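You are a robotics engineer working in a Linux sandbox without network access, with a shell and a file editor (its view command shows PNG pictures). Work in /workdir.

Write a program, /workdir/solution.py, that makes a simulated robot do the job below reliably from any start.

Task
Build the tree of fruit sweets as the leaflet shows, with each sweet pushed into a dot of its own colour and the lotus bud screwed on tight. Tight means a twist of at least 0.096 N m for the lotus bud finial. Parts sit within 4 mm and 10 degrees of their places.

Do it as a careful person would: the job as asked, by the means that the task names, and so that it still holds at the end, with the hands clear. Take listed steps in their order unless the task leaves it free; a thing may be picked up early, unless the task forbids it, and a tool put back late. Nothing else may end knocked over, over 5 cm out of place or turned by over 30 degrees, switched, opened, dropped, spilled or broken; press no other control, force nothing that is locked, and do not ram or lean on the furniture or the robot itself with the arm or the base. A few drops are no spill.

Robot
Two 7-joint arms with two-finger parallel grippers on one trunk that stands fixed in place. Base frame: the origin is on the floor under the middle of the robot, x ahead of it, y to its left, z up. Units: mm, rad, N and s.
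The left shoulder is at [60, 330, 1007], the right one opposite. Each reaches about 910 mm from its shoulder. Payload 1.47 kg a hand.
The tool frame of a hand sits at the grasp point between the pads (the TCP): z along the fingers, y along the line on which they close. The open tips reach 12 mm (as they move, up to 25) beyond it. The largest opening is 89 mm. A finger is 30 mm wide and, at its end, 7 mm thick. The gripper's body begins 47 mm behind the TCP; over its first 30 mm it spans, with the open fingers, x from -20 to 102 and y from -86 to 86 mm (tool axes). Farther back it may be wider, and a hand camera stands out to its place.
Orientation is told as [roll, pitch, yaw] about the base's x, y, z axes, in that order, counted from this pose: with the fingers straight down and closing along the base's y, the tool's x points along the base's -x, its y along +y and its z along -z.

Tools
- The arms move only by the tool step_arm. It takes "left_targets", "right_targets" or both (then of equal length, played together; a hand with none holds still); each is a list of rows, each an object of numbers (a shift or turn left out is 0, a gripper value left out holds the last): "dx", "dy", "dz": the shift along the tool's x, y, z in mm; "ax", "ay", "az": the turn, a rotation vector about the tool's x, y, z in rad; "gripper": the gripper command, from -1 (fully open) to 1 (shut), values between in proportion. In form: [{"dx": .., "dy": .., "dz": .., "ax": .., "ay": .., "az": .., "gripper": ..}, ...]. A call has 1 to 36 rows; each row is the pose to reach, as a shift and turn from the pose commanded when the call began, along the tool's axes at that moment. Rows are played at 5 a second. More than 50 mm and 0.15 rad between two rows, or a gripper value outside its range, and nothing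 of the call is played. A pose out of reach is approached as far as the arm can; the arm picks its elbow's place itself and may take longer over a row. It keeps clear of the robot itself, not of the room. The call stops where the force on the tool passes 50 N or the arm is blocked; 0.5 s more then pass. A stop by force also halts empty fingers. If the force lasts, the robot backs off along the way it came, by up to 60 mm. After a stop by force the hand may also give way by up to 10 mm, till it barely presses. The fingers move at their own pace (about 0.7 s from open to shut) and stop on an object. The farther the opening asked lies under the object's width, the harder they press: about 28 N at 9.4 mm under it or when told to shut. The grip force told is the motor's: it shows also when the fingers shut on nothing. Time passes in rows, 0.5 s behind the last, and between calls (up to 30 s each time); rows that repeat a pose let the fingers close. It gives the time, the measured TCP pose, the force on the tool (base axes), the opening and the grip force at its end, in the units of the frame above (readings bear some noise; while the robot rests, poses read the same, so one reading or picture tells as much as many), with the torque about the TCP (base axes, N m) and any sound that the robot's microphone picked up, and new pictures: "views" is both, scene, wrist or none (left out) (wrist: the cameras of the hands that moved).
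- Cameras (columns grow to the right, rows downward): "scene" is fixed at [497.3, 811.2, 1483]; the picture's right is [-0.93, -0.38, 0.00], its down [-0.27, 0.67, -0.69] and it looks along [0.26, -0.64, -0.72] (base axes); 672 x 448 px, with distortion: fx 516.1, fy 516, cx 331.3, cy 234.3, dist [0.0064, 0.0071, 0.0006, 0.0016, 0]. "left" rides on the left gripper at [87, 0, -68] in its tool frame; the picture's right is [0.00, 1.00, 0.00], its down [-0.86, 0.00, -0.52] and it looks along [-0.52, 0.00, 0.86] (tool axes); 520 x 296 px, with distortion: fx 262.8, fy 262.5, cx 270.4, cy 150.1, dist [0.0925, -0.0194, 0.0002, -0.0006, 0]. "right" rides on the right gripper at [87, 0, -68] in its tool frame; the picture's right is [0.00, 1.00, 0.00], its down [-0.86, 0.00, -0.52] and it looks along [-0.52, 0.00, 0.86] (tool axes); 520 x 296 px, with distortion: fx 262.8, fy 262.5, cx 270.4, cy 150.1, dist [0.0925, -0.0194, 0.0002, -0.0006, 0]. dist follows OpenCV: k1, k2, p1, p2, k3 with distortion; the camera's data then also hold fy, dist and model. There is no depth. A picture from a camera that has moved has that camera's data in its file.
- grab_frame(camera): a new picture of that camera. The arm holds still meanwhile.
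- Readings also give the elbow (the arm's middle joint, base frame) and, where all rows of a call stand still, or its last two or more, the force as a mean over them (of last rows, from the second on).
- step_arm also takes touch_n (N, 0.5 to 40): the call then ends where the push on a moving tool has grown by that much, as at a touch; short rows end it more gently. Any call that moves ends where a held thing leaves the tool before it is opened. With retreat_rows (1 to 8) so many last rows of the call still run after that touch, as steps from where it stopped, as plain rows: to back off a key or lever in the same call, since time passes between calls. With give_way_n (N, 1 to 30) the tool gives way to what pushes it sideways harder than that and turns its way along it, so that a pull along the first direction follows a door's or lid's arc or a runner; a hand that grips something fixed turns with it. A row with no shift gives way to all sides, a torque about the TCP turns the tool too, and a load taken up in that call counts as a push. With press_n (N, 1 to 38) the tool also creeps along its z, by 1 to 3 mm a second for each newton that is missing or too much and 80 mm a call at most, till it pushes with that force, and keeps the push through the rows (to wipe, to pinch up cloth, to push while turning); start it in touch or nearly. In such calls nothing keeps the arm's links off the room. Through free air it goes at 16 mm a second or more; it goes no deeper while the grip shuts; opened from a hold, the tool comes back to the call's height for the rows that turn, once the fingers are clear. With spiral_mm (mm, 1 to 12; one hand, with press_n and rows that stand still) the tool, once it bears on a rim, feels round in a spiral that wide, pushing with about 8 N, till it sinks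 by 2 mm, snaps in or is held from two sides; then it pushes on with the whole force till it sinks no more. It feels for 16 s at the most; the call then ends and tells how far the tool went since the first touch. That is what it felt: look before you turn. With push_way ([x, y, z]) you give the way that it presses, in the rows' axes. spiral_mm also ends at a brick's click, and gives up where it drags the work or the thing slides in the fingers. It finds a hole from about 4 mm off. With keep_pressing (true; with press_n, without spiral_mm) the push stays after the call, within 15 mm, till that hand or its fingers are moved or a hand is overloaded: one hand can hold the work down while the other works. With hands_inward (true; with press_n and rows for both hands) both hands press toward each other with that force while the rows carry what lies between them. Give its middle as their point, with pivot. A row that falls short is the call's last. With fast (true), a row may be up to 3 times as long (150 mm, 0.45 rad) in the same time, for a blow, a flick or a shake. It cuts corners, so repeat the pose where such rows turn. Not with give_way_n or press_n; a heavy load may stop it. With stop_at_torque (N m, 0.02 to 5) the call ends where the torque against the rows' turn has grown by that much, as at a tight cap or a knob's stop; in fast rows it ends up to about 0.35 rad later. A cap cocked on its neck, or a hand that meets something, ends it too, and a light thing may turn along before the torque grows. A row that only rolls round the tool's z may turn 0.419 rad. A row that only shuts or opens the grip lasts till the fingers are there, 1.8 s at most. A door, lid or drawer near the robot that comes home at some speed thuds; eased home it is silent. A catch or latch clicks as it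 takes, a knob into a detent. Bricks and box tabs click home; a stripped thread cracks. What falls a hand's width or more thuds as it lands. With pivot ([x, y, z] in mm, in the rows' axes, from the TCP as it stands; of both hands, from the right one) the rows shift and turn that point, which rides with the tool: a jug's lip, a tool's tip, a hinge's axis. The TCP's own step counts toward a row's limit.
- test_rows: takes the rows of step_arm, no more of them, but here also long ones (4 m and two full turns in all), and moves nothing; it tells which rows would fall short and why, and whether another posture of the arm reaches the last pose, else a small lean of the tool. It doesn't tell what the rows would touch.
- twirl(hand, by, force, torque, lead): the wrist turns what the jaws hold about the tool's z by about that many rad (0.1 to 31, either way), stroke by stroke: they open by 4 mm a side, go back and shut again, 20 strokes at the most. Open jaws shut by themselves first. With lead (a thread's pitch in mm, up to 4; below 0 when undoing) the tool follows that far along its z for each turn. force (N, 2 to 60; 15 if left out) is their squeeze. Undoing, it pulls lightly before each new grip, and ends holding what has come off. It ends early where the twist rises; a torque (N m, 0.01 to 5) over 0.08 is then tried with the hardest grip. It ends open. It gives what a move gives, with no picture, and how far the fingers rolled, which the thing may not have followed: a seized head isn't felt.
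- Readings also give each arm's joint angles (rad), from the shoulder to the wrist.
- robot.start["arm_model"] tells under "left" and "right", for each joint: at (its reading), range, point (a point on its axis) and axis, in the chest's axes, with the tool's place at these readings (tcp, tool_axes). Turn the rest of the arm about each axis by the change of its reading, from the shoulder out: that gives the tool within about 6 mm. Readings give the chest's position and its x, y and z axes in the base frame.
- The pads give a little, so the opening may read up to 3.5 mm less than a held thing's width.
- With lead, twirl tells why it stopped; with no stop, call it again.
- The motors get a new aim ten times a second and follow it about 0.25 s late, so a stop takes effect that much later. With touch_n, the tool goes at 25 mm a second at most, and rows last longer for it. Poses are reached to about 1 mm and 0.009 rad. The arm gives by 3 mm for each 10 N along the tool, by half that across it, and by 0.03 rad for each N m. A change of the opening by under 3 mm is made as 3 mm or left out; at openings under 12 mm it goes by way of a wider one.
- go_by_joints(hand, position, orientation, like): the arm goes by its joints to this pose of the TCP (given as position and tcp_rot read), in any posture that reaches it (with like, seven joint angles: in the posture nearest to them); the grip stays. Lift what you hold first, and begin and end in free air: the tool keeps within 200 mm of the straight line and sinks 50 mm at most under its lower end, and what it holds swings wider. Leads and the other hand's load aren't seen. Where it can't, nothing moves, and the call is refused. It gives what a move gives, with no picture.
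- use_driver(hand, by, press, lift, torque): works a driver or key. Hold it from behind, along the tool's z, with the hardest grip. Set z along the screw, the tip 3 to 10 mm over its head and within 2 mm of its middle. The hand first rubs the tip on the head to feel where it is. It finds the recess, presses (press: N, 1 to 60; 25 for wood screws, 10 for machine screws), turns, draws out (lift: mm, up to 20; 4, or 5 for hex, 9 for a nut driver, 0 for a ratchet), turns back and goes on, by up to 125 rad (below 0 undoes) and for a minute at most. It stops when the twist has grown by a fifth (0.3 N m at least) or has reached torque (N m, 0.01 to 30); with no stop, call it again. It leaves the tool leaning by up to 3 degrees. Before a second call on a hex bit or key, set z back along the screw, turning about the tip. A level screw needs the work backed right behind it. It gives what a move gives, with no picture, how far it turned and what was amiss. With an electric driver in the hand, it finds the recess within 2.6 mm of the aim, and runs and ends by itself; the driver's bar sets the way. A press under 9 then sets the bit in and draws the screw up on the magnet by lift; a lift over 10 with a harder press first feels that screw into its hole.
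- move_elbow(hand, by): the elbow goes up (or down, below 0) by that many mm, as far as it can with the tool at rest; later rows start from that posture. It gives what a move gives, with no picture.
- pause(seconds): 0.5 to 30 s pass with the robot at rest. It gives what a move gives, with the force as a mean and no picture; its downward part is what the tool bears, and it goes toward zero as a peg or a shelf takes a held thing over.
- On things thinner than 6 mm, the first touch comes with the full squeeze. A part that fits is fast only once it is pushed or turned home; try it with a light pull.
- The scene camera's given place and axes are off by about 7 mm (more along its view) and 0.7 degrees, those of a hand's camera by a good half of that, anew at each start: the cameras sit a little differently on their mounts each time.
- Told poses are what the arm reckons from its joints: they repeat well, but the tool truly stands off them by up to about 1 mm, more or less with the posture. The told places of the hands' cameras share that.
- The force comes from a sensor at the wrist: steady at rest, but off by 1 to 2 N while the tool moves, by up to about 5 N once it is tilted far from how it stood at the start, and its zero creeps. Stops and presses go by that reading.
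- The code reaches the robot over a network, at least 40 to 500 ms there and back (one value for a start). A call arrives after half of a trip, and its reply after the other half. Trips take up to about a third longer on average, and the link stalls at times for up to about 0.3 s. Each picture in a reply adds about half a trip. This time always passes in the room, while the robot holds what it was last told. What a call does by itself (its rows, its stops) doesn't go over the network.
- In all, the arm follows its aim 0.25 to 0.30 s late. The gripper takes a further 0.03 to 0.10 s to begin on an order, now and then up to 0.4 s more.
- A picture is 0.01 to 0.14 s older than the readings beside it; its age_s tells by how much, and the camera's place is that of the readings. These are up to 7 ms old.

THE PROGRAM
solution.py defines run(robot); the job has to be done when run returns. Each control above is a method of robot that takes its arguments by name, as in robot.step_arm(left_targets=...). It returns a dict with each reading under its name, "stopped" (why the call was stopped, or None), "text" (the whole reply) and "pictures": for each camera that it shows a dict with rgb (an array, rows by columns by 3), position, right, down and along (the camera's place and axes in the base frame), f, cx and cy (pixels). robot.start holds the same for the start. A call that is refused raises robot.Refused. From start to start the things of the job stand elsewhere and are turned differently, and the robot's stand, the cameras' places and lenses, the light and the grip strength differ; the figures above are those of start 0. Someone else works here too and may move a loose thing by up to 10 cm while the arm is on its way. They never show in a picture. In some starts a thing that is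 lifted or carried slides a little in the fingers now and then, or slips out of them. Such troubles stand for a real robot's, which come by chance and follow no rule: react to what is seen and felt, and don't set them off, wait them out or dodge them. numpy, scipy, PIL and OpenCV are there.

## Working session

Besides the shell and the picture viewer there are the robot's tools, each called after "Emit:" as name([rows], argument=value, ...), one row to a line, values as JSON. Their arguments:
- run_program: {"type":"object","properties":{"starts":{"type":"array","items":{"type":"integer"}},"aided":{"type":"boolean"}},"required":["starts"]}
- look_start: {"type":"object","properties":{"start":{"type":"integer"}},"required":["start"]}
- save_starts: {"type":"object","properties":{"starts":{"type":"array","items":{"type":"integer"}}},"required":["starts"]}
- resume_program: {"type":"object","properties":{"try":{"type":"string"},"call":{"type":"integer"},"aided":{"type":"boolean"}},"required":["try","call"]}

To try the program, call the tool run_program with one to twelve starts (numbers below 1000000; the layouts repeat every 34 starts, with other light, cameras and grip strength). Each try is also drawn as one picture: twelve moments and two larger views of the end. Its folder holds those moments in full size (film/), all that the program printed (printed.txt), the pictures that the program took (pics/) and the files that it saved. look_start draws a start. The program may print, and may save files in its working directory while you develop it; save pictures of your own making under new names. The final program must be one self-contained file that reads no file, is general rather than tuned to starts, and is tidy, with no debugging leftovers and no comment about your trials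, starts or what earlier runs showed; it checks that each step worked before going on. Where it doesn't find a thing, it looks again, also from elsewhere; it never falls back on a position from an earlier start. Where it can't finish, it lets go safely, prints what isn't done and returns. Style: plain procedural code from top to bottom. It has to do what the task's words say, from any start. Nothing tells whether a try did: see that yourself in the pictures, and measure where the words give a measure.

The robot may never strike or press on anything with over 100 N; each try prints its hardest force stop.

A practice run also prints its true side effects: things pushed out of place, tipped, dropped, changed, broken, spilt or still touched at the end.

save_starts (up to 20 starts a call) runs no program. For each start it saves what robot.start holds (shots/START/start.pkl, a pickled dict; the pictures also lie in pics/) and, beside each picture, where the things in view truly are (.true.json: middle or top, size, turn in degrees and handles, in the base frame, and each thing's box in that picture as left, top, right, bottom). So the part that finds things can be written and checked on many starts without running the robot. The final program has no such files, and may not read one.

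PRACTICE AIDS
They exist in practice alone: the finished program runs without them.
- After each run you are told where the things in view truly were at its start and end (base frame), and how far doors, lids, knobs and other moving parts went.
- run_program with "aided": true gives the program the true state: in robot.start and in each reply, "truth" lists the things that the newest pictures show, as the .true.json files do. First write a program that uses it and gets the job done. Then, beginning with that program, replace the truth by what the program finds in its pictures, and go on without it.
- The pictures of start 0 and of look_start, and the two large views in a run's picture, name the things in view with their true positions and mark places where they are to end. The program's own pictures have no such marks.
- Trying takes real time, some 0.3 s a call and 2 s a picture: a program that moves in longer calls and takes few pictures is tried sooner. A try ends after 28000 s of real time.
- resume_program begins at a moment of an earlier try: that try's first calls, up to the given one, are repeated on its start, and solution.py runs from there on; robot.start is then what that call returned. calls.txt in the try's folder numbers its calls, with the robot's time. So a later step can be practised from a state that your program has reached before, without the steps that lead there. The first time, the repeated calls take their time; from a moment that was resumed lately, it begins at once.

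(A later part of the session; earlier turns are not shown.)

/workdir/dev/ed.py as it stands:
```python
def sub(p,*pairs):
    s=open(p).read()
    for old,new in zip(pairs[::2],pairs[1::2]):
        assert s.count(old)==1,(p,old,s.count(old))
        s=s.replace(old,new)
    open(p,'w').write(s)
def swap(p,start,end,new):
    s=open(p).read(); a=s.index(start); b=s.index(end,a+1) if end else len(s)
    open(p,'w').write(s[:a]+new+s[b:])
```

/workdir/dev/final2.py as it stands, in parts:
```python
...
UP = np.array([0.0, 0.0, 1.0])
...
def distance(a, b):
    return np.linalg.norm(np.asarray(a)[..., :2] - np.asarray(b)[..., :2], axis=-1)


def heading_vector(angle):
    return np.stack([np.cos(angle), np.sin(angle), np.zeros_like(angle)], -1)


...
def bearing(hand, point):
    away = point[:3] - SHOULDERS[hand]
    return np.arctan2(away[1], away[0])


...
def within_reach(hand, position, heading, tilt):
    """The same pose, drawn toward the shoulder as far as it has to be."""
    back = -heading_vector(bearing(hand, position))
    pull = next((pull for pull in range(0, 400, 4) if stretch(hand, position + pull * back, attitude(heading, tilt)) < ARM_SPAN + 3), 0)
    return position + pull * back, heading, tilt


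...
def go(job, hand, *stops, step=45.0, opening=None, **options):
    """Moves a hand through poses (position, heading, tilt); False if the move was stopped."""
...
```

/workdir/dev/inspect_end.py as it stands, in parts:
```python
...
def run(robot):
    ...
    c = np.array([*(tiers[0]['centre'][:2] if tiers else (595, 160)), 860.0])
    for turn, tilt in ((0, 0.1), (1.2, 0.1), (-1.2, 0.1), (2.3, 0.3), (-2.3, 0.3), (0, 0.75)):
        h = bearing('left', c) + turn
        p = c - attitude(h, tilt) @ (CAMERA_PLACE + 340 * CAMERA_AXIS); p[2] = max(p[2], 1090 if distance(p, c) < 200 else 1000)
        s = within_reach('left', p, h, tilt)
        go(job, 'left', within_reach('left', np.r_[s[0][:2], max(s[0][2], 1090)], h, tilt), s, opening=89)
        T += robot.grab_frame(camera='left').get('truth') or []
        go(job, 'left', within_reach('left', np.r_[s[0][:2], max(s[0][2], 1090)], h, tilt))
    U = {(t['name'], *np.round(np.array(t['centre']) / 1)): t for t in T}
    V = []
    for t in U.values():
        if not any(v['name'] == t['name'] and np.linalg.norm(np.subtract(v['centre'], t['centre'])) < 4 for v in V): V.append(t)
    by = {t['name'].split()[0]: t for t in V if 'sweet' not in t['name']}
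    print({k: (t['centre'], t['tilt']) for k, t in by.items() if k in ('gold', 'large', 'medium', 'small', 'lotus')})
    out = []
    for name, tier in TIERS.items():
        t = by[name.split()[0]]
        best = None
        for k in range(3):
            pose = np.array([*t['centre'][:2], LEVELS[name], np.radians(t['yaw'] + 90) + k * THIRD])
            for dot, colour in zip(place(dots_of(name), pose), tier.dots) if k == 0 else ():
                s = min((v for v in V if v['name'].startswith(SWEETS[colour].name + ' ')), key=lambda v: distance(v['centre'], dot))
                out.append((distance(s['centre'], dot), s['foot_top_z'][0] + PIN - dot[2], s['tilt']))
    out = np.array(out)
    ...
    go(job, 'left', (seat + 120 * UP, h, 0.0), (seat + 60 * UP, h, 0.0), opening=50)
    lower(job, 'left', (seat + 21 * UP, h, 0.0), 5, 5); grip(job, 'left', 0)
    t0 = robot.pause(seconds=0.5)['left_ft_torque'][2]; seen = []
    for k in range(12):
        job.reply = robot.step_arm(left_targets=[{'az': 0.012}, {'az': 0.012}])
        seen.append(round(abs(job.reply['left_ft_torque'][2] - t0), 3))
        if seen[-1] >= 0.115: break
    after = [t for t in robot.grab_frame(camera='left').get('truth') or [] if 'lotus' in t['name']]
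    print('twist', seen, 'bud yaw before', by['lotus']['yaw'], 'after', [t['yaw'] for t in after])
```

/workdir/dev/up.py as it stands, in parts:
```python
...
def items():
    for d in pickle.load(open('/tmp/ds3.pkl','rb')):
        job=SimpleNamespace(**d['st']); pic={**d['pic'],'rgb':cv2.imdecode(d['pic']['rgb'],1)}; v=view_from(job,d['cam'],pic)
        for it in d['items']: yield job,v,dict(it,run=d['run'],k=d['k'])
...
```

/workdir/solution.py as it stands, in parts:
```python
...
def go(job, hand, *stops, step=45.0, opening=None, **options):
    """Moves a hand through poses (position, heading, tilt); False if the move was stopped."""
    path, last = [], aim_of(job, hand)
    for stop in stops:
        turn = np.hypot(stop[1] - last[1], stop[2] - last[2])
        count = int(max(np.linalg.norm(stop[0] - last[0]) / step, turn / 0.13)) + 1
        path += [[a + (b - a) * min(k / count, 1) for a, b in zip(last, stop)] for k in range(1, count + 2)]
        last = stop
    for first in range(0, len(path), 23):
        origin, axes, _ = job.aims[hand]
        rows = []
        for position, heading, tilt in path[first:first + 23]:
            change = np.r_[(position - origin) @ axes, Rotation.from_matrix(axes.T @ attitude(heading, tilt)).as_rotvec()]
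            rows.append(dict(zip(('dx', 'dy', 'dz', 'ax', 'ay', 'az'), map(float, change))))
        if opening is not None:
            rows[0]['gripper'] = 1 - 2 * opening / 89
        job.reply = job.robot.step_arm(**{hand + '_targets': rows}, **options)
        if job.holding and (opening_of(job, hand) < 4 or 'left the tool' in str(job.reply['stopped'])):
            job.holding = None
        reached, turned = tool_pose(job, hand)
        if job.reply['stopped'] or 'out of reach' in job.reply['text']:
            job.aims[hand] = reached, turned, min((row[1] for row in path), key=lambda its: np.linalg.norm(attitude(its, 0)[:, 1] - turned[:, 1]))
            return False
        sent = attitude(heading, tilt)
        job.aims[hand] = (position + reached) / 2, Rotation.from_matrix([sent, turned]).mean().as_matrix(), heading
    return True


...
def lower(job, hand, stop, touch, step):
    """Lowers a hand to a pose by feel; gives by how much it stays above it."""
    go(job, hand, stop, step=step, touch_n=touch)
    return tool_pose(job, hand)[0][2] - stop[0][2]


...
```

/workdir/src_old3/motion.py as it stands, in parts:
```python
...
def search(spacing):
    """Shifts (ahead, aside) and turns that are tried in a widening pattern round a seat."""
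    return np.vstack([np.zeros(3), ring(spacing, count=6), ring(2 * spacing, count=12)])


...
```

Emit:
resume_program(try="028_start500", call=371, aided=true)

```text
start 500: the program crashed; ended at 940 s after 22 calls; force stops 0; side effects: none; picture: runs/029_start500/film.png
truly, at the start (base frame, mm): gold pedestal middle [742.0, 180.0, 752.0], turned -80.0 degrees; large leaf tier middle [805.0, 415.0, 757.0], turned -96.0 degrees; mango sweet middle [631.0, -73.0, 751.0], turned -102.0 degrees; chilli sweet middle [665.0, -125.0, 754.0], turned -102.0 degrees; mango sweet middle [570.0, -149.0, 751.0], turned -102.0 degrees; chilli sweet middle [613.0, -159.0, 754.0], turned -102.0 degrees; mango sweet middle [588.0, -63.0, 751.0], turned -102.0 degrees; chilli sweet middle [646.0, -211.0, 754.0], turned -102.0 degrees; medium leaf tier middle [831.0, -87.0, 757.0], turned -100.0 degrees; orange sweet middle [641.0, -30.0, 746.0], turned -102.0 degrees; mangosteen sweet middle [674.0, -82.0, 747.0], turned -102.0 degrees; orange sweet middle [603.0, -202.0, 746.0], turned -102.0 degrees; mangosteen sweet middle [579.0, -106.0, 747.0], turned -102.0 degrees; orange sweet middle [684.0, -39.0, 746.0], turned -102.0 degrees; mangosteen sweet middle [560.0, -192.0, 747.0], turned -102.0 degrees; small leaf tier middle [593.0, 267.0, 756.0], turned -94.0 degrees
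truly, at the end (base frame, mm): gold pedestal middle [593.0, 155.0, 752.0], turned -79.0 degrees; large leaf tier middle [593.0, 155.0, 808.0], turned -82.0 degrees; mango sweet middle [563.0, 79.0, 797.0], turned -58.0 degrees; chilli sweet middle [513.0, 144.0, 800.0], turned -62.0 degrees; mango sweet middle [542.0, 220.0, 797.0], turned -50.0 degrees; chilli sweet middle [624.0, 231.0, 799.0], turned -78.0 degrees; mango sweet middle [675.0, 167.0, 796.0], turned -109.0 degrees; medium leaf tier middle [593.0, 155.0, 868.0], turned -85.0 degrees; orange sweet middle [636.0, 186.0, 851.0], turned -67.0 degrees; mangosteen sweet middle [551.0, 125.0, 852.0], turned -89.0 degrees; orange sweet middle [546.0, 178.0, 851.0], turned -108.0 degrees; mangosteen sweet middle [589.0, 208.0, 852.0], turned -117.0 degrees; orange sweet middle [599.0, 103.0, 851.0], turned -69.0 degrees; small leaf tier middle [593.0, 155.0, 928.0], turned -85.0 degrees; rose apple sweet middle [579.0, 124.0, 914.0], turned -57.0 degrees; rose apple sweet middle [627.0, 158.0, 914.0], turned -76.0 degrees
{'gold': ([593.0, 155.0, 752.0], 0), 'large': ([593.0, 155.0, 808.0], 0), 'medium': ([593.0, 155.0, 868.0], 0), 'small': ([593.0, 155.0, 928.0], 0)}
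Traceback (most recent call last):
  File "solution.py", line 1492, in run
    s = min((v for v in V if v['name'].startswith(SWEETS[colour].name + ' ')), key=lambda v: distance(v['centre'], dot))
ValueError: min() iterable argument is empty
```

```bash
cd /workdir && python - <<'E'
import sys; sys.path.insert(0,'dev')
from ed import *
sub('dev/inspect_end.py', "    U = {(t['name']", """    for turn, rise, side in ((0, 200, 0), (0, 200, 150), (0, 200, -150), (1.2, 200, 120), (-1.2, 200, 120)):
        h = bearing('left', c) + turn
        s = within_reach('left', c + rise * UP + side * heading_vector(h + np.pi / 2) + 20 * heading_vector(h), h, 0.0)
        go(job, 'left', s); got = robot.grab_frame(camera='left').get('truth') or []; T += got
    U = {(t['name']""",
"    out = []\n", "    print([t['name'].split()[0] for t in V])\n    out = []\n",
"key=lambda v: distance(v['centre'], dot))\n", "key=lambda v: distance(v['centre'], dot), default=None)\n                if s is None or distance(s['centre'], dot) > 30: print('not listed:', name, colour); continue\n",
"by['lotus']['yaw']", "by.get('lotus', {}).get('yaw')")
E
cat dev/final2.py dev/inspect_end.py > solution.py
```

```text
(no output)
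```

Emit:
resume_program(try="028_start500", call=371, aided=true)

```text
start 500: the program ran to its end; ended at 970 s after 43 calls; force stops 0; side effects: chup bud is still touched; picture: runs/030_start500/film.png
truly, at the start (base frame, mm): gold pedestal middle [742.0, 180.0, 752.0], turned -80.0 degrees; large leaf tier middle [805.0, 415.0, 757.0], turned -96.0 degrees; mango sweet middle [631.0, -73.0, 751.0], turned -102.0 degrees; chilli sweet middle [665.0, -125.0, 754.0], turned -102.0 degrees; mango sweet middle [570.0, -149.0, 751.0], turned -102.0 degrees; chilli sweet middle [613.0, -159.0, 754.0], turned -102.0 degrees; mango sweet middle [588.0, -63.0, 751.0], turned -102.0 degrees; chilli sweet middle [646.0, -211.0, 754.0], turned -102.0 degrees; medium leaf tier middle [831.0, -87.0, 757.0], turned -100.0 degrees; orange sweet middle [641.0, -30.0, 746.0], turned -102.0 degrees; mangosteen sweet middle [674.0, -82.0, 747.0], turned -102.0 degrees; orange sweet middle [603.0, -202.0, 746.0], turned -102.0 degrees; mangosteen sweet middle [579.0, -106.0, 747.0], turned -102.0 degrees; orange sweet middle [684.0, -39.0, 746.0], turned -102.0 degrees; mangosteen sweet middle [560.0, -192.0, 747.0], turned -102.0 degrees; small leaf tier middle [593.0, 267.0, 756.0], turned -94.0 degrees
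truly, at the end (base frame, mm): gold pedestal middle [593.0, 155.0, 752.0], turned -79.0 degrees; large leaf tier middle [593.0, 155.0, 808.0], turned -82.0 degrees; mango sweet middle [563.0, 79.0, 797.0], turned -58.0 degrees; chilli sweet middle [513.0, 144.0, 800.0], turned -62.0 degrees; mango sweet middle [542.0, 220.0, 797.0], turned -50.0 degrees; chilli sweet middle [624.0, 231.0, 799.0], turned -78.0 degrees; mango sweet middle [675.0, 167.0, 796.0], turned -109.0 degrees; chilli sweet middle [645.0, 90.0, 799.0], turned -73.0 degrees; medium leaf tier middle [593.0, 155.0, 868.0], turned -85.0 degrees; orange sweet middle [636.0, 186.0, 851.0], turned -67.0 degrees; mangosteen sweet middle [551.0, 125.0, 853.0], turned -90.0 degrees; orange sweet middle [546.0, 178.0, 851.0], turned -109.0 degrees; mangosteen sweet middle [589.0, 208.0, 852.0], turned -117.0 degrees; orange sweet middle [599.0, 103.0, 852.0], turned -69.0 degrees; mangosteen sweet middle [641.0, 133.0, 852.0], turned -89.0 degrees; small leaf tier middle [593.0, 155.0, 928.0], turned -88.0 degrees
{'gold': ([593.0, 155.0, 752.0], 0), 'large': ([593.0, 155.0, 808.0], 0), 'medium': ([593.0, 155.0, 868.0], 0), 'small': ([593.0, 155.0, 928.0], 0), 'lotus': ([593.0, 155.0, 976.0], 0)}
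['gold', 'large', 'chilli', 'medium', 'mangosteen', 'orange', 'small', 'rose', 'mango', 'chilli', 'mango', 'chilli', 'orange', 'mangosteen', 'orange', 'mangosteen', 'rose', 'mango', 'rose', 'lotus']
sweets seen 15 max off dot 1.6 height range 0.0 0.0 max tilt 0.0
twist [0.0, 0.0, 0.02, 0.02, 0.1, 0.2] bud yaw before -125.0 after []
```

```bash
cd /workdir; cp dev/final2.py solution.py; ls runs/030_start500/pics
```

```text
425_scene.json
425_scene.png
428_left.json
428_left.png
431_left.json
431_left.png
434_left.json
434_left.png
438_left.json
438_left.png
442_left.json
442_left.png
445_left.json
445_left.png
448_left.json
448_left.png
450_left.json
450_left.png
453_left.json
453_left.png
455_left.json
455_left.png
457_left.json
457_left.png
468_left.json
468_left.png
```

View /tmp/b.png

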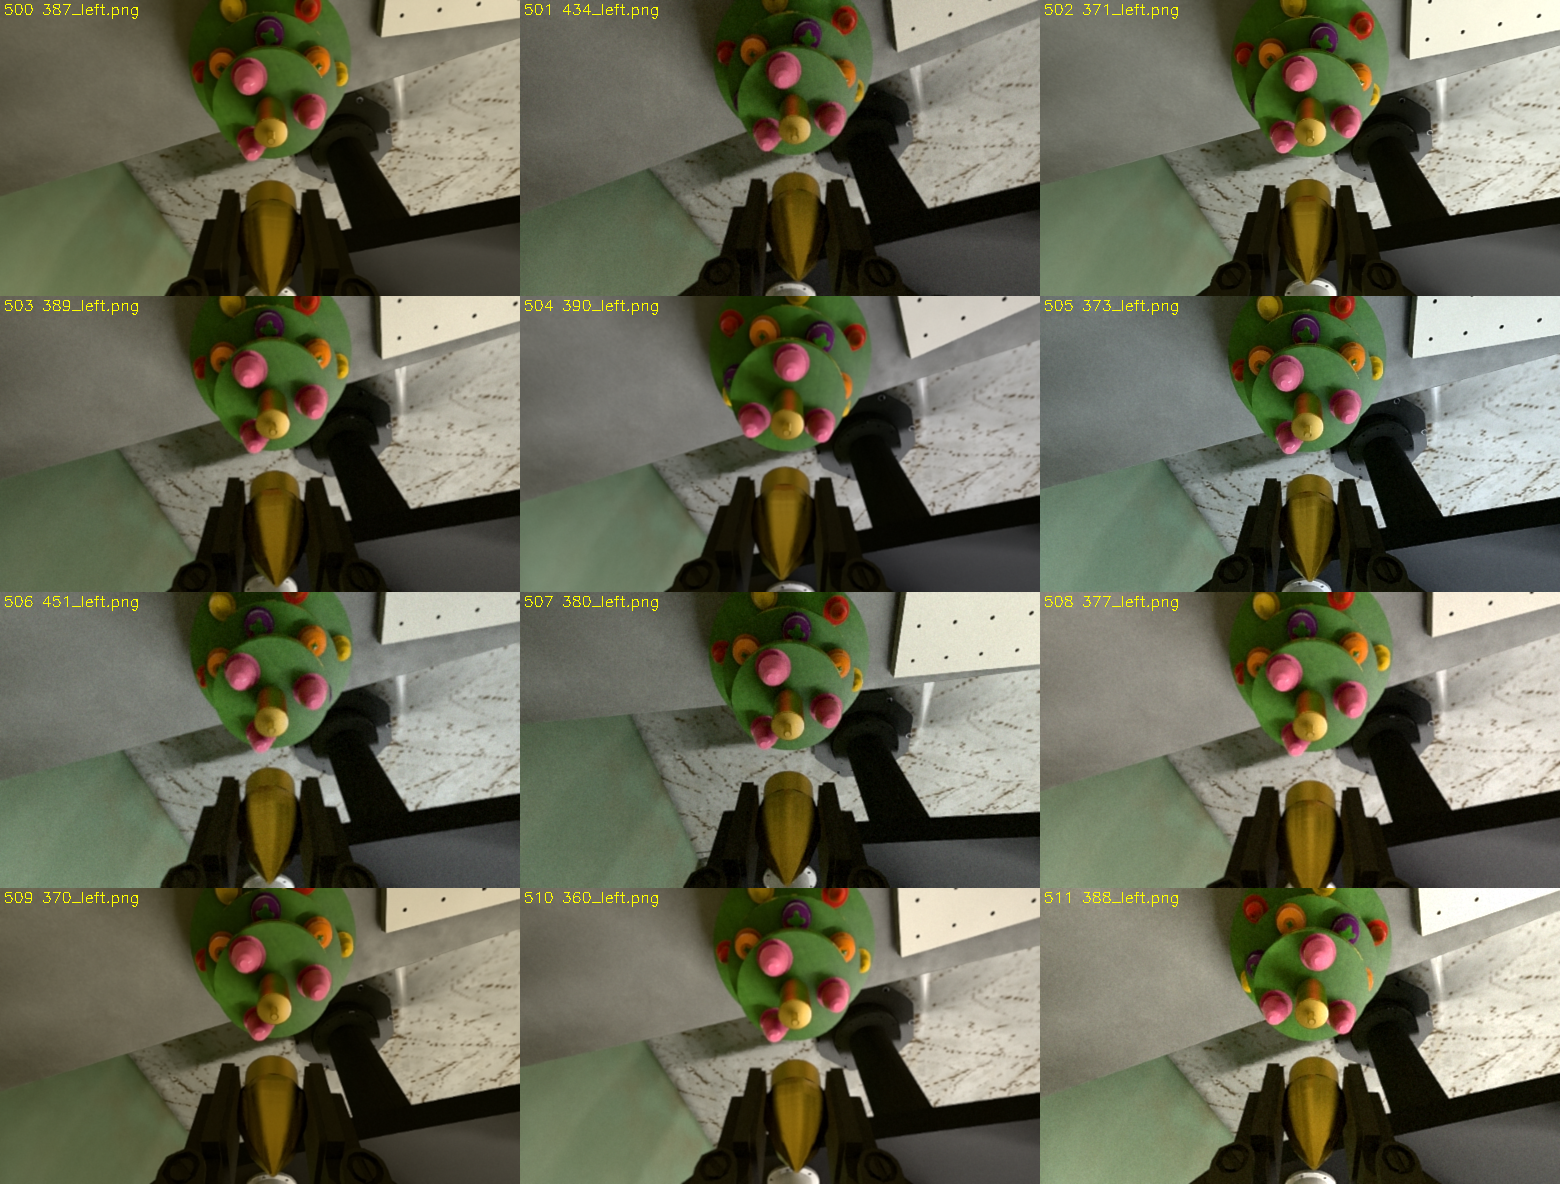

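```bash
cd /workdir && python - <<'E'
import glob,json,numpy as np,re
# runs of looks with only one or two moves between them = searching / re-checking
for d in sorted(glob.glob('runs/028_start*')):
    C=[l.split() for l in open(d+'/calls.txt') if l[0].isdigit()]
    s=''.join({'grab_frame':'L','step_arm':'.','twirl':'T','go_by_joints':'J'}.get(c[3],'?') for c in C)
    print(d[-3:],s.count('L'),[(m.start()+1,C[m.start()][1],m.group().count('L')) for m in re.finditer(r'(?:L\.{0,2}J?\.?){5,}',s)], [(m.start()+1,len(m.group())) for m in re.finditer(r'\.{11,}',s)])
E
ls runs/028_start506/pics | head -12
```

```text
500 75 [(4, '11.7', 6), (61, '123.1', 5), (261, '531.5', 5)] []
501 81 [(4, '13.3', 8), (68, '149.5', 6), (368, '830.6', 5)] [(33, 30)]
502 70 [(4, '12.1', 7), (49, '104.2', 5)] []
503 77 [(4, '13.0', 14), (71, '127.1', 5)] []
504 76 [(4, '12.9', 8), (41, '83.1', 6), (68, '142.7', 5)] []
505 71 [(4, '12.3', 9), (52, '99.5', 5)] []
506 89 [(4, '12.2', 9), (61, '109.9', 5), (184, '350.0', 5), (385, '778.2', 5)] [(352, 11)]
507 73 [(4, '12.6', 7), (71, '125.9', 5)] []
508 71 [(4, '12.3', 8), (49, '103.7', 5), (175, '388.3', 5)] [(31, 13)]
509 69 [(4, '14.0', 6), (46, '82.8', 5)] []
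510 68 [(4, '14.4', 6), (44, '87.1', 5)] []
511 74 [(4, '11.6', 8), (59, '105.0', 5)] []
000_left.json
000_left.png
000_right.json
000_right.png
000_scene.json
000_scene.png
005_right.json
005_right.png
008_right.json
008_right.png
013_left.json
013_left.png
```

```bash
cd /workdir && cat > dev/pc.py <<'E'
import sys,glob,cv2,numpy as np
ims=[]
for a in sys.argv[3:]:
    st,c0,n=a.split(':'); d=f'runs/028_start{st}'
    C=[l.split() for l in open(d+'/calls.txt') if l[0].isdigit()]
    looks=[c for c in C if c[3]=='grab_frame']; P=[p for p in sorted(glob.glob(d+'/pics/*.png')) if '/000_' not in p]
    k=next(i for i,c in enumerate(looks) if int(c[0])>=int(c0))
    for c,p in list(zip(looks,P))[k:k+int(n)]:
        im=cv2.resize(cv2.imread(p),(390,222),interpolation=cv2.INTER_AREA); cv2.putText(im,f'{st} #{c[0]} {c[1]}s',(3,14),0,0.5,(0,255,255),1); ims.append(im)
n=int(sys.argv[2])
while len(ims)%n: ims.append(ims[0]*0)
cv2.imwrite(sys.argv[1],np.vstack([np.hstack(ims[k:k+n]) for k in range(0,len(ims),n)]))
E
python dev/pc.py /tmp/a.png 4 501:355:8 506:345:16; python dev/pc.py /tmp/b.png 4 500:257:4 506:180:4 508:171:4 504:38:4 501:25:4 508:25:4
```

```text
(no output)
```

View /tmp/a.png

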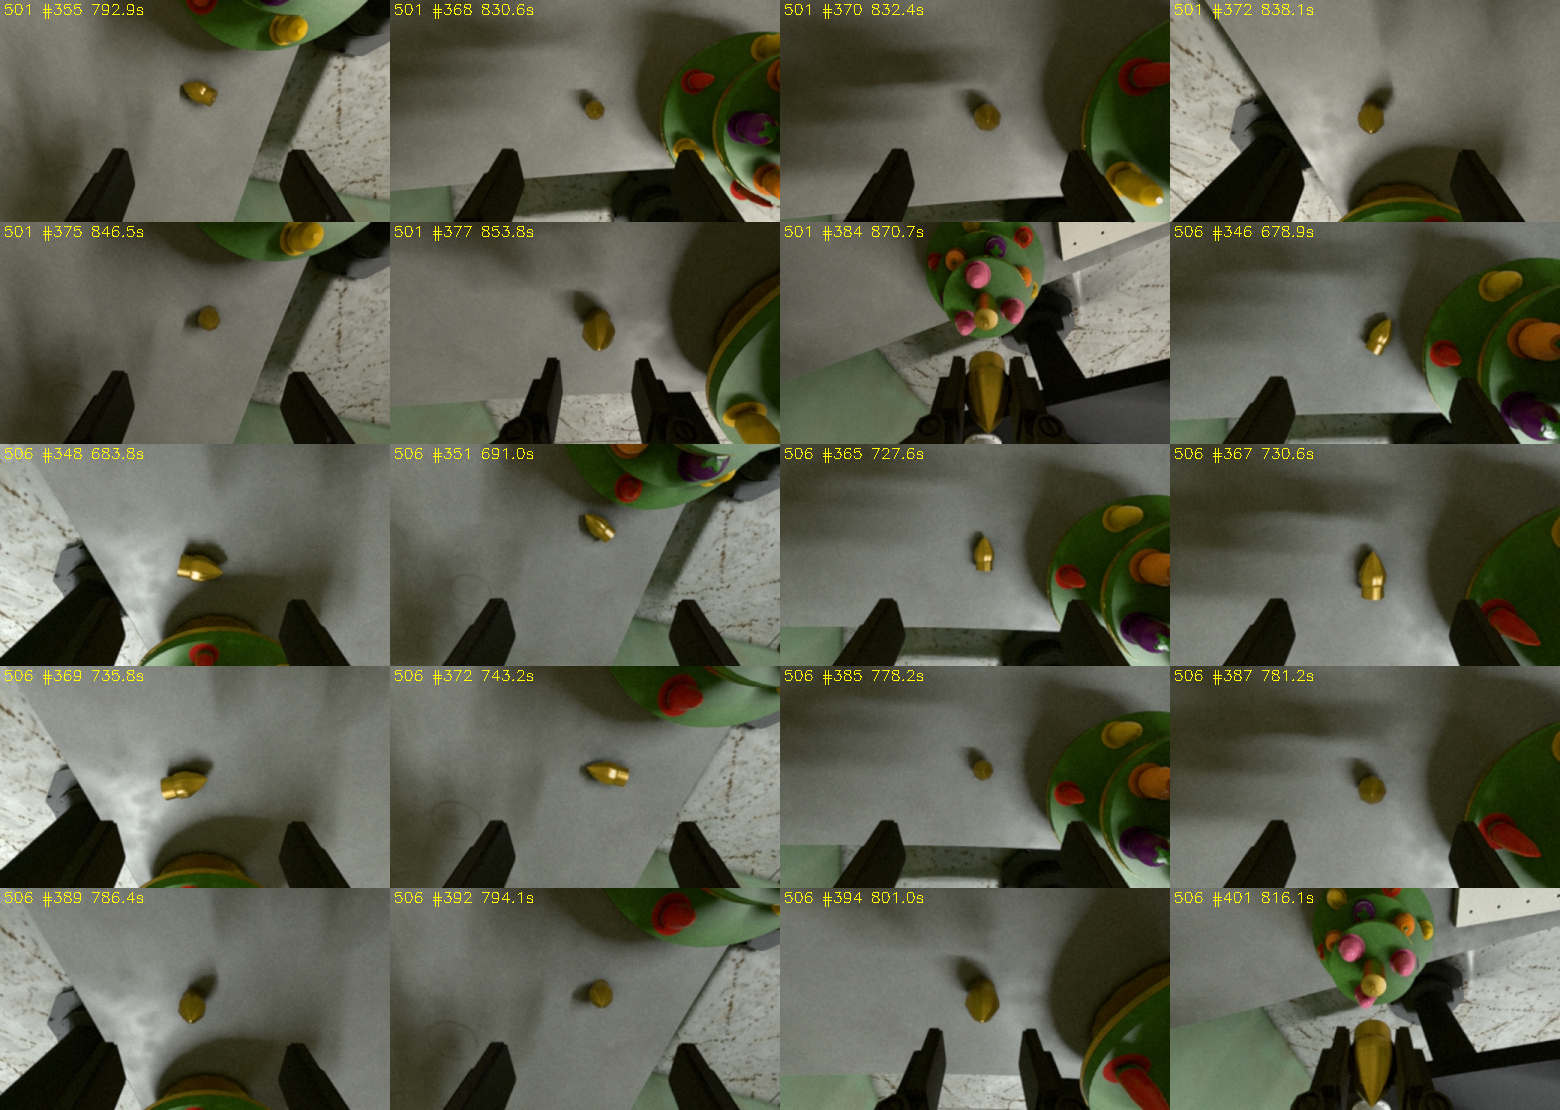

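View /tmp/b.png

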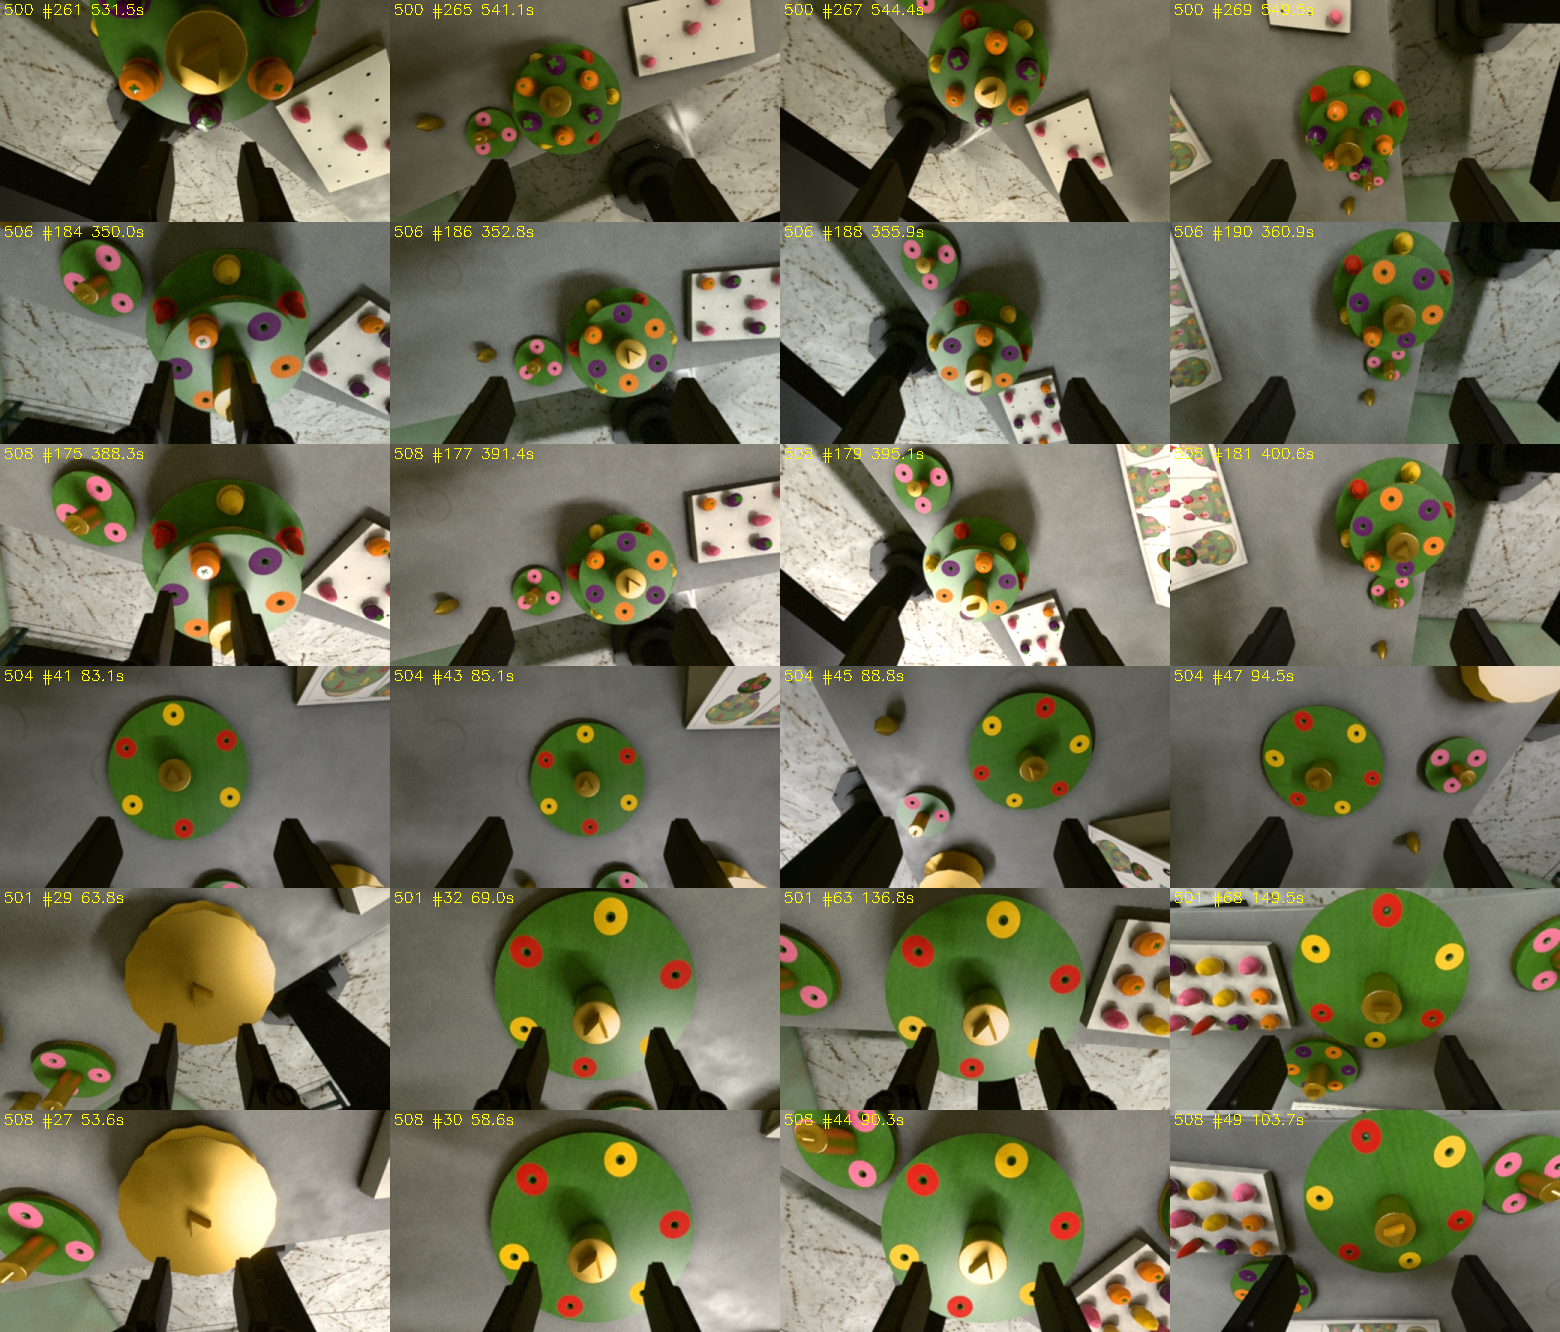

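```bash
cd /workdir && python - <<'E'
import glob,re,collections
tot=collections.Counter()
for f in sorted(glob.glob('runs/0*/dev.txt')):
    inj='inject' in open(f.replace('dev.txt','solution.py')).read().lower() or 'DEV.drop' in open(f.replace('dev.txt','solution.py')).read()
    L=open(f).read().split('\n'); stage=''
    for i,l in enumerate(L):
        if re.match(r'> (stack_tier|plant|screw_bud|move_aside|stand_ped|place_sweet|fill)',l): stage=l[:34]; tot[l.split()[1]]+=1
        if 'left the tool' in l: print(f[5:-8],'inj' if inj else '   ',stage,'|',l[:70])
print(tot)
E
sed -n '335,356p' runs/028_start501/calls.txt | tr '\n' ';'; echo; sed -n '326,347p' runs/028_start506/calls.txt | tr '\n' ';'; echo; sed -n '28,42p' runs/028_start504/calls.txt | tr '\n' ';'
```

```text
012_start12     > stack_tier large tier real 142 |   #34 62.0 l 15 [783.  431.9 867.2] [   0.1   13.7 -164.6] F [-0.4, -0
012_start13     > screw_bud real 1543 |   #318 512.9 l 18 [711.3 531.7 998.1] [   0.1    4.8 -162.8] F [-0.3, 
012_start15     > stack_tier small tier real 1165 |   #249 403.1 l 14 [599.2 336.1 971.8] [  -0.2    0.  -179.2] F [-0.1, 
012_start17     > stack_tier large tier real 121 |   #34 63.1 l 12 [703.9 215.4 867. ] [   0.1    9.4 -166.3] F [0.4, 0.4
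012_start22     > stand_pedestal real 59 |   #22 48.2 l 15 [615.8 150.2 814.9] [  0.    4.8 175.3] F [0.0, -0.2, 
012_start22     > stand_pedestal real 59 |   #36 68.1 l 9 [611.7 149.1 816. ] [  0.    0.6 171.6] F [0.1, -0.3, 0
012_start22     > stand_pedestal real 59 |   #48 85.4 l 8 [585.6 155.5 813.9] [  0.    0.1 164.7] F [0.2, 0.0, 0.
015_start0 inj > stand_pedestal real 56 |   #19 42.5 l 20 [590.7 189.6 801.6] [ -0.1   8.5 162.5] F [-0.5, 0.4, 
015_start18 inj > plant ('large tier', 1) real 608 |   #116 239.8 l 22 [709.8  64.7 846.7] [  0.   13.4 162.9] F [-0.3, 0.2
015_start18 inj > plant ('large tier', 1) real 608 |   #195 405.3 l 4 [709.3 417.  763.3] [   0.     0.  -159.9] F [-0.1, -
015_start2 inj > plant ('medium tier', 3) real 39 |   #987 2317.9 r 23 [ 624.2 -280.3  803.7] [ -0.1  -0.1 -77.8] F [-0.7,
015_start22 inj > stand_pedestal real 59 |   #21 46.3 l 18 [629.9 151.5 801.5] [   0.     4.6 -170.9] F [0.2, -0.
015_start22 inj > stand_pedestal real 59 |   #34 65.6 l 12 [583.5 158.6 800.1] [   0.1    0.1 -172.9] F [0.0, -0.
015_start5 inj > stand_pedestal real 60 |   #31 63.2 l 18 [609.4 167.1 803. ] [   0.2   13.9 -171. ] F [0.3, 0.0
017_start119 inj > stack_tier medium tier real 880 |   #201 362.0 l 23 [783.8  18.6 828.6] [  0.2  27.5 155.9] F [-0.7, 0.8
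023_start318     > move_aside small tier real 91 |   #41 83.8 l 20 [602.2 118.2 802.1] [  -0.1    9.2 -171.8] F [-0.2, 0.
023_start373     > screw_bud real 2108 |   #352 732.7 l 23 [612.  279.5 865.5] [  0.1  -0.1 175.2] F [0.0, 0.0,
023_start385     > stand_pedestal real 77 |   #25 52.6 l 16 [583.6 128.3 800.8] [   0.    -0.1 -170. ] F [-0.3, -0
025_start438 inj > stand_pedestal real 53 |   #23 52.6 l 20 [622.9 168.3 803.3] [ -0.1   9.  173. ] F [-0.1, 0.4, 
025_start438 inj > stand_pedestal real 53 |   #48 93.2 l 18 [607.4 168.3 802.3] [ -0.1   9.3 178.1] F [-0.4, 0.2, 
025_start446 inj > plant ('medium tier', 4) real 14 |   #298 585.5 r 23 [ 609.4 -189.4  827. ] [   0.2    0.1 -161.8] F [-0.
026_start438 inj > stand_pedestal real 61 |   #23 52.1 l 20 [628.6 168.  802.4] [  0.1   9.3 173.1] F [-0.3, 0.2, 
026_start447 inj > stand_pedestal real 53 |   #23 47.8 l 16 [592.6 161.6 800.4] [  -0.2    0.  -173. ] F [0.0, 0.0
026_start452 inj > stand_pedestal real 88 |   #28 61.1 l 16 [599.4 115.2 800.6] [   0.     0.2 -174.2] F [-0.3, -0
027_start455 inj > stack_tier small tier real 1956 |   #354 807.7 l 23 [609.6 319.8 824.8] [   0.    -0.1 -175.7] F [1.3, -
027_start462 inj > stand_pedestal real 57 |   #21 40.4 l 18 [592.8 176.3 801.8] [  0.    4.7 156.8] F [-0.4, -0.2,
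Counter({'plant': 945, 'stack_tier': 223, 'plant_sweet': 147, 'stand_pedestal': 95, 'screw_bud': 60, 'move_aside': 10})
335 749.5 s go_by_joints;336 752.7 s step_arm;337 753.0 s grab_frame;338 757.3 s step_arm;339 757.6 s grab_frame;340 759.2 s step_arm;341 762.1 s step_arm;342 763.3 s step_arm;343 765.0 s step_arm;344 768.5 s step_arm;345 770.1 s step_arm;346 771.7 s step_arm;347 775.0 s step_arm;348 775.3 s grab_frame;349 778.3 s step_arm;350 778.7 s grab_frame;351 784.1 s step_arm;352 784.4 s grab_frame;353 790.1 s step_arm;354 792.7 s step_arm;355 792.9 s grab_frame;356 800.7 s step_arm;
326 644.5 s step_arm;327 645.5 s step_arm;328 646.9 s step_arm;329 647.0 s grab_frame;330 651.6 s step_arm;331 654.6 s go_by_joints;332 657.4 s step_arm;333 657.5 s grab_frame;334 661.1 s step_arm;335 661.2 s grab_frame;336 662.5 s step_arm;337 665.1 s step_arm;338 666.6 s step_arm;339 668.0 s step_arm;340 670.5 s step_arm;341 671.7 s step_arm;342 673.1 s step_arm;343 676.1 s step_arm;344 676.3 s grab_frame;345 678.8 s step_arm;346 678.9 s grab_frame;347 683.7 s step_arm;
28 62.4 s step_arm;29 62.7 s grab_frame;30 64.2 s step_arm;31 67.2 s step_arm;32 67.5 s grab_frame;33 69.2 s step_arm;34 72.3 s step_arm;35 74.2 s step_arm;36 76.0 s step_arm;37 78.2 s step_arm;38 79.6 s step_arm;39 81.4 s step_arm;40 82.8 s step_arm;41 83.1 s grab_frame;42 84.9 s step_arm;
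```

```bash
cd /workdir && python - <<'E'
import ast,re,collections
src=open('dev/final2.py').read(); T=ast.parse(src)
loads=collections.Counter(n.id for n in ast.walk(T) if isinstance(n,ast.Name) and isinstance(n.ctx,ast.Load))
top=[]
for n in T.body:
    if isinstance(n,(ast.FunctionDef,ast.ClassDef)): top.append(n.name)
    elif isinstance(n,ast.Assign): top+=[x.id for t in n.targets for x in ast.walk(t) if isinstance(x,ast.Name)]
    elif isinstance(n,(ast.Import,ast.ImportFrom)): top+=[a.asname or a.name for a in n.names]
print('unused top',[t for t in top if not loads[t]],'dups',[t for t,c in collections.Counter(top).items() if c>1])
for f in [n for n in T.body if isinstance(n,ast.FunctionDef)]:
    st={n.id for n in ast.walk(f) if isinstance(n,ast.Name) and isinstance(n.ctx,ast.Store)}|{a.arg for a in f.args.args}
    ld={n.id for n in ast.walk(f) if isinstance(n,ast.Name) and isinstance(n.ctx,ast.Load)}
    if st-ld-{'_','attempt','push'}: print(f.name,st-ld-{'_','attempt','push'})
print('max line',max(map(len,src.split('\n'))))
print([l for l in src.split('\n') if re.search(r'open\(|truth|pickle|print\(|#',l)])
E
cat dev/final2.py dev/inspect_end.py > solution.py
```

```text
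unused top ['run'] dups []
max line 146
['# ---- Cameras and colours', '# ---- The things of the job, and finding them in a view', "SEEMS_HIGHER = {'purple': 3.5, 'red': -2.7}  # On the pale block a glossy flank and a thin tip lose their colour.", '# ---- Planning grasps, places and routes', '# ---- Moving the hands', '# ---- The steps of the job', "        print('Done: the tree is built and the bud is tight.')", '        print(f\'Not done: {trouble}. Missing from the tree: {", ".join(missing)} and\',']
```

Emit:
resume_program(try="028_start501", call=415, aided=true)

```text
start 501: the program ran to its end; ended at 1146 s after 43 calls; force stops 0; side effects: chup bud is still touched; picture: runs/031_start501/film.png
truly, at the start (base frame, mm): gold pedestal middle [787.0, 161.0, 752.0], turned -102.0 degrees; large leaf tier middle [774.0, 400.0, 756.0], turned -93.0 degrees; mango sweet middle [612.0, -100.0, 751.0], turned -92.0 degrees; chilli sweet middle [654.0, -146.0, 754.0], turned -92.0 degrees; mango sweet middle [564.0, -186.0, 751.0], turned -92.0 degrees; chilli sweet middle [608.0, -188.0, 754.0], turned -92.0 degrees; mango sweet middle [568.0, -98.0, 751.0], turned -92.0 degrees; chilli sweet middle [650.0, -234.0, 754.0], turned -92.0 degrees; medium leaf tier middle [789.0, -12.0, 757.0], turned -96.0 degrees; orange sweet middle [614.0, -56.0, 746.0], turned -92.0 degrees; mangosteen sweet middle [656.0, -102.0, 747.0], turned -92.0 degrees; orange sweet middle [606.0, -232.0, 746.0], turned -92.0 degrees; mangosteen sweet middle [566.0, -142.0, 747.0], turned -92.0 degrees; orange sweet middle [658.0, -58.0, 746.0], turned -92.0 degrees; mangosteen sweet middle [563.0, -230.0, 747.0], turned -92.0 degrees; small leaf tier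 middle [587.0, 341.0, 756.0], turned -101.0 degrees
truly, at the end (base frame, mm): gold pedestal middle [591.0, 107.0, 752.0], turned -99.0 degrees; large leaf tier middle [591.0, 107.0, 808.0], turned -102.0 degrees; mango sweet middle [567.0, 185.0, 797.0], turned -110.0 degrees; chilli sweet middle [512.0, 125.0, 800.0], turned -61.0 degrees; mango sweet middle [536.0, 46.0, 797.0], turned -108.0 degrees; chilli sweet middle [647.0, 168.0, 799.0], turned -87.0 degrees; mango sweet middle [672.0, 89.0, 796.0], turned -70.0 degrees; chilli sweet middle [617.0, 29.0, 799.0], turned -74.0 degrees; medium leaf tier middle [591.0, 107.0, 869.0], turned -105.0 degrees; orange sweet middle [643.0, 120.0, 851.0], turned -73.0 degrees; mangosteen sweet middle [629.0, 70.0, 853.0], turned -79.0 degrees; orange sweet middle [577.0, 56.0, 852.0], turned -58.0 degrees; mangosteen sweet middle [606.0, 158.0, 852.0], turned -124.0 degrees; orange sweet middle [555.0, 144.0, 852.0], turned -87.0 degrees; mangosteen sweet middle [541.0, 94.0, 853.0], turned -73.0 degrees; small leaf tier middle [592.0, 107.0, 928.0], turned -109.0 degrees
{'gold': ([591.0, 107.0, 752.0], 0), 'large': ([591.0, 107.0, 808.0], 0), 'medium': ([591.0, 107.0, 868.0], 0), 'small': ([592.0, 107.0, 928.0], 0)}
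['gold', 'large', 'mango', 'chilli', 'mango', 'chilli', 'mango', 'chilli', 'medium', 'orange', 'mangosteen', 'orange', 'mangosteen', 'orange', 'mangosteen', 'small']
not listed: small tier pink
not listed: small tier pink
not listed: small tier pink
sweets seen 12 max off dot 1.5 height range 0.0 0.0 max tilt 0.0
twist [0.0, 0.02, 0.01, 0.03, 0.04, 0.13] bud yaw before None after []
```

Emit:
resume_program(try="028_start504", call=371, aided=true)

```text
start 504: the program ran to its end; ended at 1040 s after 41 calls; force stops 0; side effects: chup bud is still touched; picture: runs/032_start504/film.png
truly, at the start (base frame, mm): gold pedestal middle [731.0, 120.0, 752.0], turned -114.0 degrees; large leaf tier middle [806.0, 382.0, 756.0], turned -84.0 degrees; mango sweet middle [625.0, -79.0, 751.0], turned -84.0 degrees; chilli sweet middle [674.0, -119.0, 754.0], turned -84.0 degrees; mango sweet middle [591.0, -171.0, 751.0], turned -84.0 degrees; chilli sweet middle [634.0, -167.0, 754.0], turned -84.0 degrees; mango sweet middle [582.0, -84.0, 751.0], turned -84.0 degrees; chilli sweet middle [683.0, -206.0, 754.0], turned -84.0 degrees; medium leaf tier middle [794.0, -91.0, 757.0], turned -92.0 degrees; orange sweet middle [621.0, -36.0, 746.0], turned -84.0 degrees; mangosteen sweet middle [669.0, -75.0, 747.0], turned -84.0 degrees; orange sweet middle [639.0, -211.0, 746.0], turned -84.0 degrees; mangosteen sweet middle [586.0, -128.0, 747.0], turned -84.0 degrees; orange sweet middle [665.0, -31.0, 746.0], turned -84.0 degrees; mangosteen sweet middle [595.0, -215.0, 747.0], turned -84.0 degrees; small leaf tier middle [596.0, 308.0, 756.0], turned -102.0 degrees
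truly, at the end (base frame, mm): large leaf tier middle [609.0, 135.0, 808.0], turned -118.0 degrees; mango sweet middle [681.0, 97.0, 796.0], turned -115.0 degrees; chilli sweet middle [612.0, 53.0, 799.0], turned -72.0 degrees; mango sweet middle [539.0, 92.0, 797.0], turned -54.0 degrees; chilli sweet middle [678.0, 179.0, 799.0], turned -32.0 degrees; chilli sweet middle [537.0, 173.0, 800.0], turned -53.0 degrees; medium leaf tier middle [609.0, 135.0, 868.0], turned -121.0 degrees; orange sweet middle [661.0, 134.0, 851.0], turned -74.0 degrees; mangosteen sweet middle [634.0, 89.0, 852.0], turned -87.0 degrees; orange sweet middle [581.0, 90.0, 852.0], turned -75.0 degrees; mangosteen sweet middle [636.0, 180.0, 852.0], turned -21.0 degrees; mangosteen sweet middle [556.0, 136.0, 853.0], turned -79.0 degrees; small leaf tier middle [609.0, 135.0, 928.0], turned -125.0 degrees; rose apple sweet middle [578.0, 121.0, 915.0], turned -69.0 degrees; rose apple sweet middle [611.0, 169.0, 914.0], turned -136.0 degrees; rose apple sweet middle [636.0, 116.0, 914.0], turned -77.0 degrees
{'gold': ([609.0, 135.0, 752.0], 0), 'large': ([609.0, 135.0, 808.0], 0), 'medium': ([609.0, 135.0, 868.0], 0), 'small': ([609.0, 135.0, 928.0], 0)}
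['gold', 'large', 'mango', 'chilli', 'mango', 'chilli', 'mango', 'chilli', 'medium', 'orange', 'mangosteen', 'orange', 'mangosteen', 'orange', 'mangosteen', 'small']
not listed: small tier pink
not listed: small tier pink
not listed: small tier pink
sweets seen 12 max off dot 1.2 height range 0.0 0.0 max tilt 0.0
twist [0.01, 0.03, 0.04, 0.23] bud yaw before None after []
```

Emit:
resume_program(try="028_start506", call=432, aided=true)

```text
start 506: the program ran to its end; ended at 1096 s after 41 calls; force stops 0; side effects: chup bud is still touched; picture: runs/033_start506/film.png
truly, at the start (base frame, mm): gold pedestal middle [767.0, 173.0, 752.0], turned -68.0 degrees; large leaf tier middle [782.0, 388.0, 756.0], turned -87.0 degrees; mango sweet middle [627.0, -56.0, 751.0], turned -98.0 degrees; chilli sweet middle [665.0, -106.0, 754.0], turned -98.0 degrees; mango sweet middle [571.0, -137.0, 751.0], turned -98.0 degrees; chilli sweet middle [615.0, -144.0, 754.0], turned -98.0 degrees; mango sweet middle [584.0, -50.0, 751.0], turned -98.0 degrees; chilli sweet middle [652.0, -193.0, 754.0], turned -98.0 degrees; medium leaf tier middle [824.0, -68.0, 757.0], turned -62.0 degrees; orange sweet middle [634.0, -13.0, 746.0], turned -98.0 degrees; mangosteen sweet middle [671.0, -63.0, 747.0], turned -98.0 degrees; orange sweet middle [609.0, -187.0, 746.0], turned -98.0 degrees; mangosteen sweet middle [578.0, -94.0, 747.0], turned -98.0 degrees; orange sweet middle [677.0, -19.0, 746.0], turned -98.0 degrees; mangosteen sweet middle [565.0, -181.0, 747.0], turned -98.0 degrees; small leaf tier middle [588.0, 333.0, 756.0], turned -94.0 degrees
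truly, at the end (base frame, mm): large leaf tier middle [602.0, 165.0, 808.0], turned -68.0 degrees; mango sweet middle [591.0, 83.0, 796.0], turned -118.0 degrees; chilli sweet middle [667.0, 114.0, 799.0], turned -102.0 degrees; mango sweet middle [538.0, 215.0, 796.0], turned -56.0 degrees; chilli sweet middle [614.0, 247.0, 799.0], turned -87.0 degrees; mango sweet middle [679.0, 196.0, 796.0], turned -104.0 degrees; chilli sweet middle [527.0, 134.0, 800.0], turned -62.0 degrees; medium leaf tier middle [602.0, 165.0, 868.0], turned -71.0 degrees; orange sweet middle [637.0, 205.0, 851.0], turned -51.0 degrees; mangosteen sweet middle [568.0, 125.0, 852.0], turned -89.0 degrees; orange sweet middle [550.0, 175.0, 851.0], turned -99.0 degrees; mangosteen sweet middle [654.0, 154.0, 852.0], turned -79.0 degrees; orange sweet middle [620.0, 115.0, 851.0], turned -80.0 degrees; small leaf tier middle [602.0, 165.0, 928.0], turned -74.0 degrees; rose apple sweet middle [594.0, 132.0, 914.0], turned -36.0 degrees; rose apple sweet middle [635.0, 174.0, 914.0], turned -58.0 degrees
{'gold': ([602.0, 165.0, 752.0], 0), 'large': ([602.0, 165.0, 808.0], 0), 'medium': ([602.0, 165.0, 868.0], 0), 'small': ([602.0, 165.0, 928.0], 0)}
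['gold', 'large', 'mango', 'chilli', 'mango', 'chilli', 'mango', 'chilli', 'medium', 'orange', 'mangosteen', 'orange', 'mangosteen', 'orange', 'mangosteen', 'small']
not listed: small tier pink
not listed: small tier pink
not listed: small tier pink
sweets seen 12 max off dot 1.1 height range 0.0 0.0 max tilt 0.0
twist [0.02, 0.04, 0.09, 0.15] bud yaw before None after []
```

```bash
cd /workdir; cp dev/final2.py solution.py
```

```text
(no output)
```

```bash
cd /workdir && cmp solution.py runs/028_start500/solution.py && echo same
```

```text
same
```

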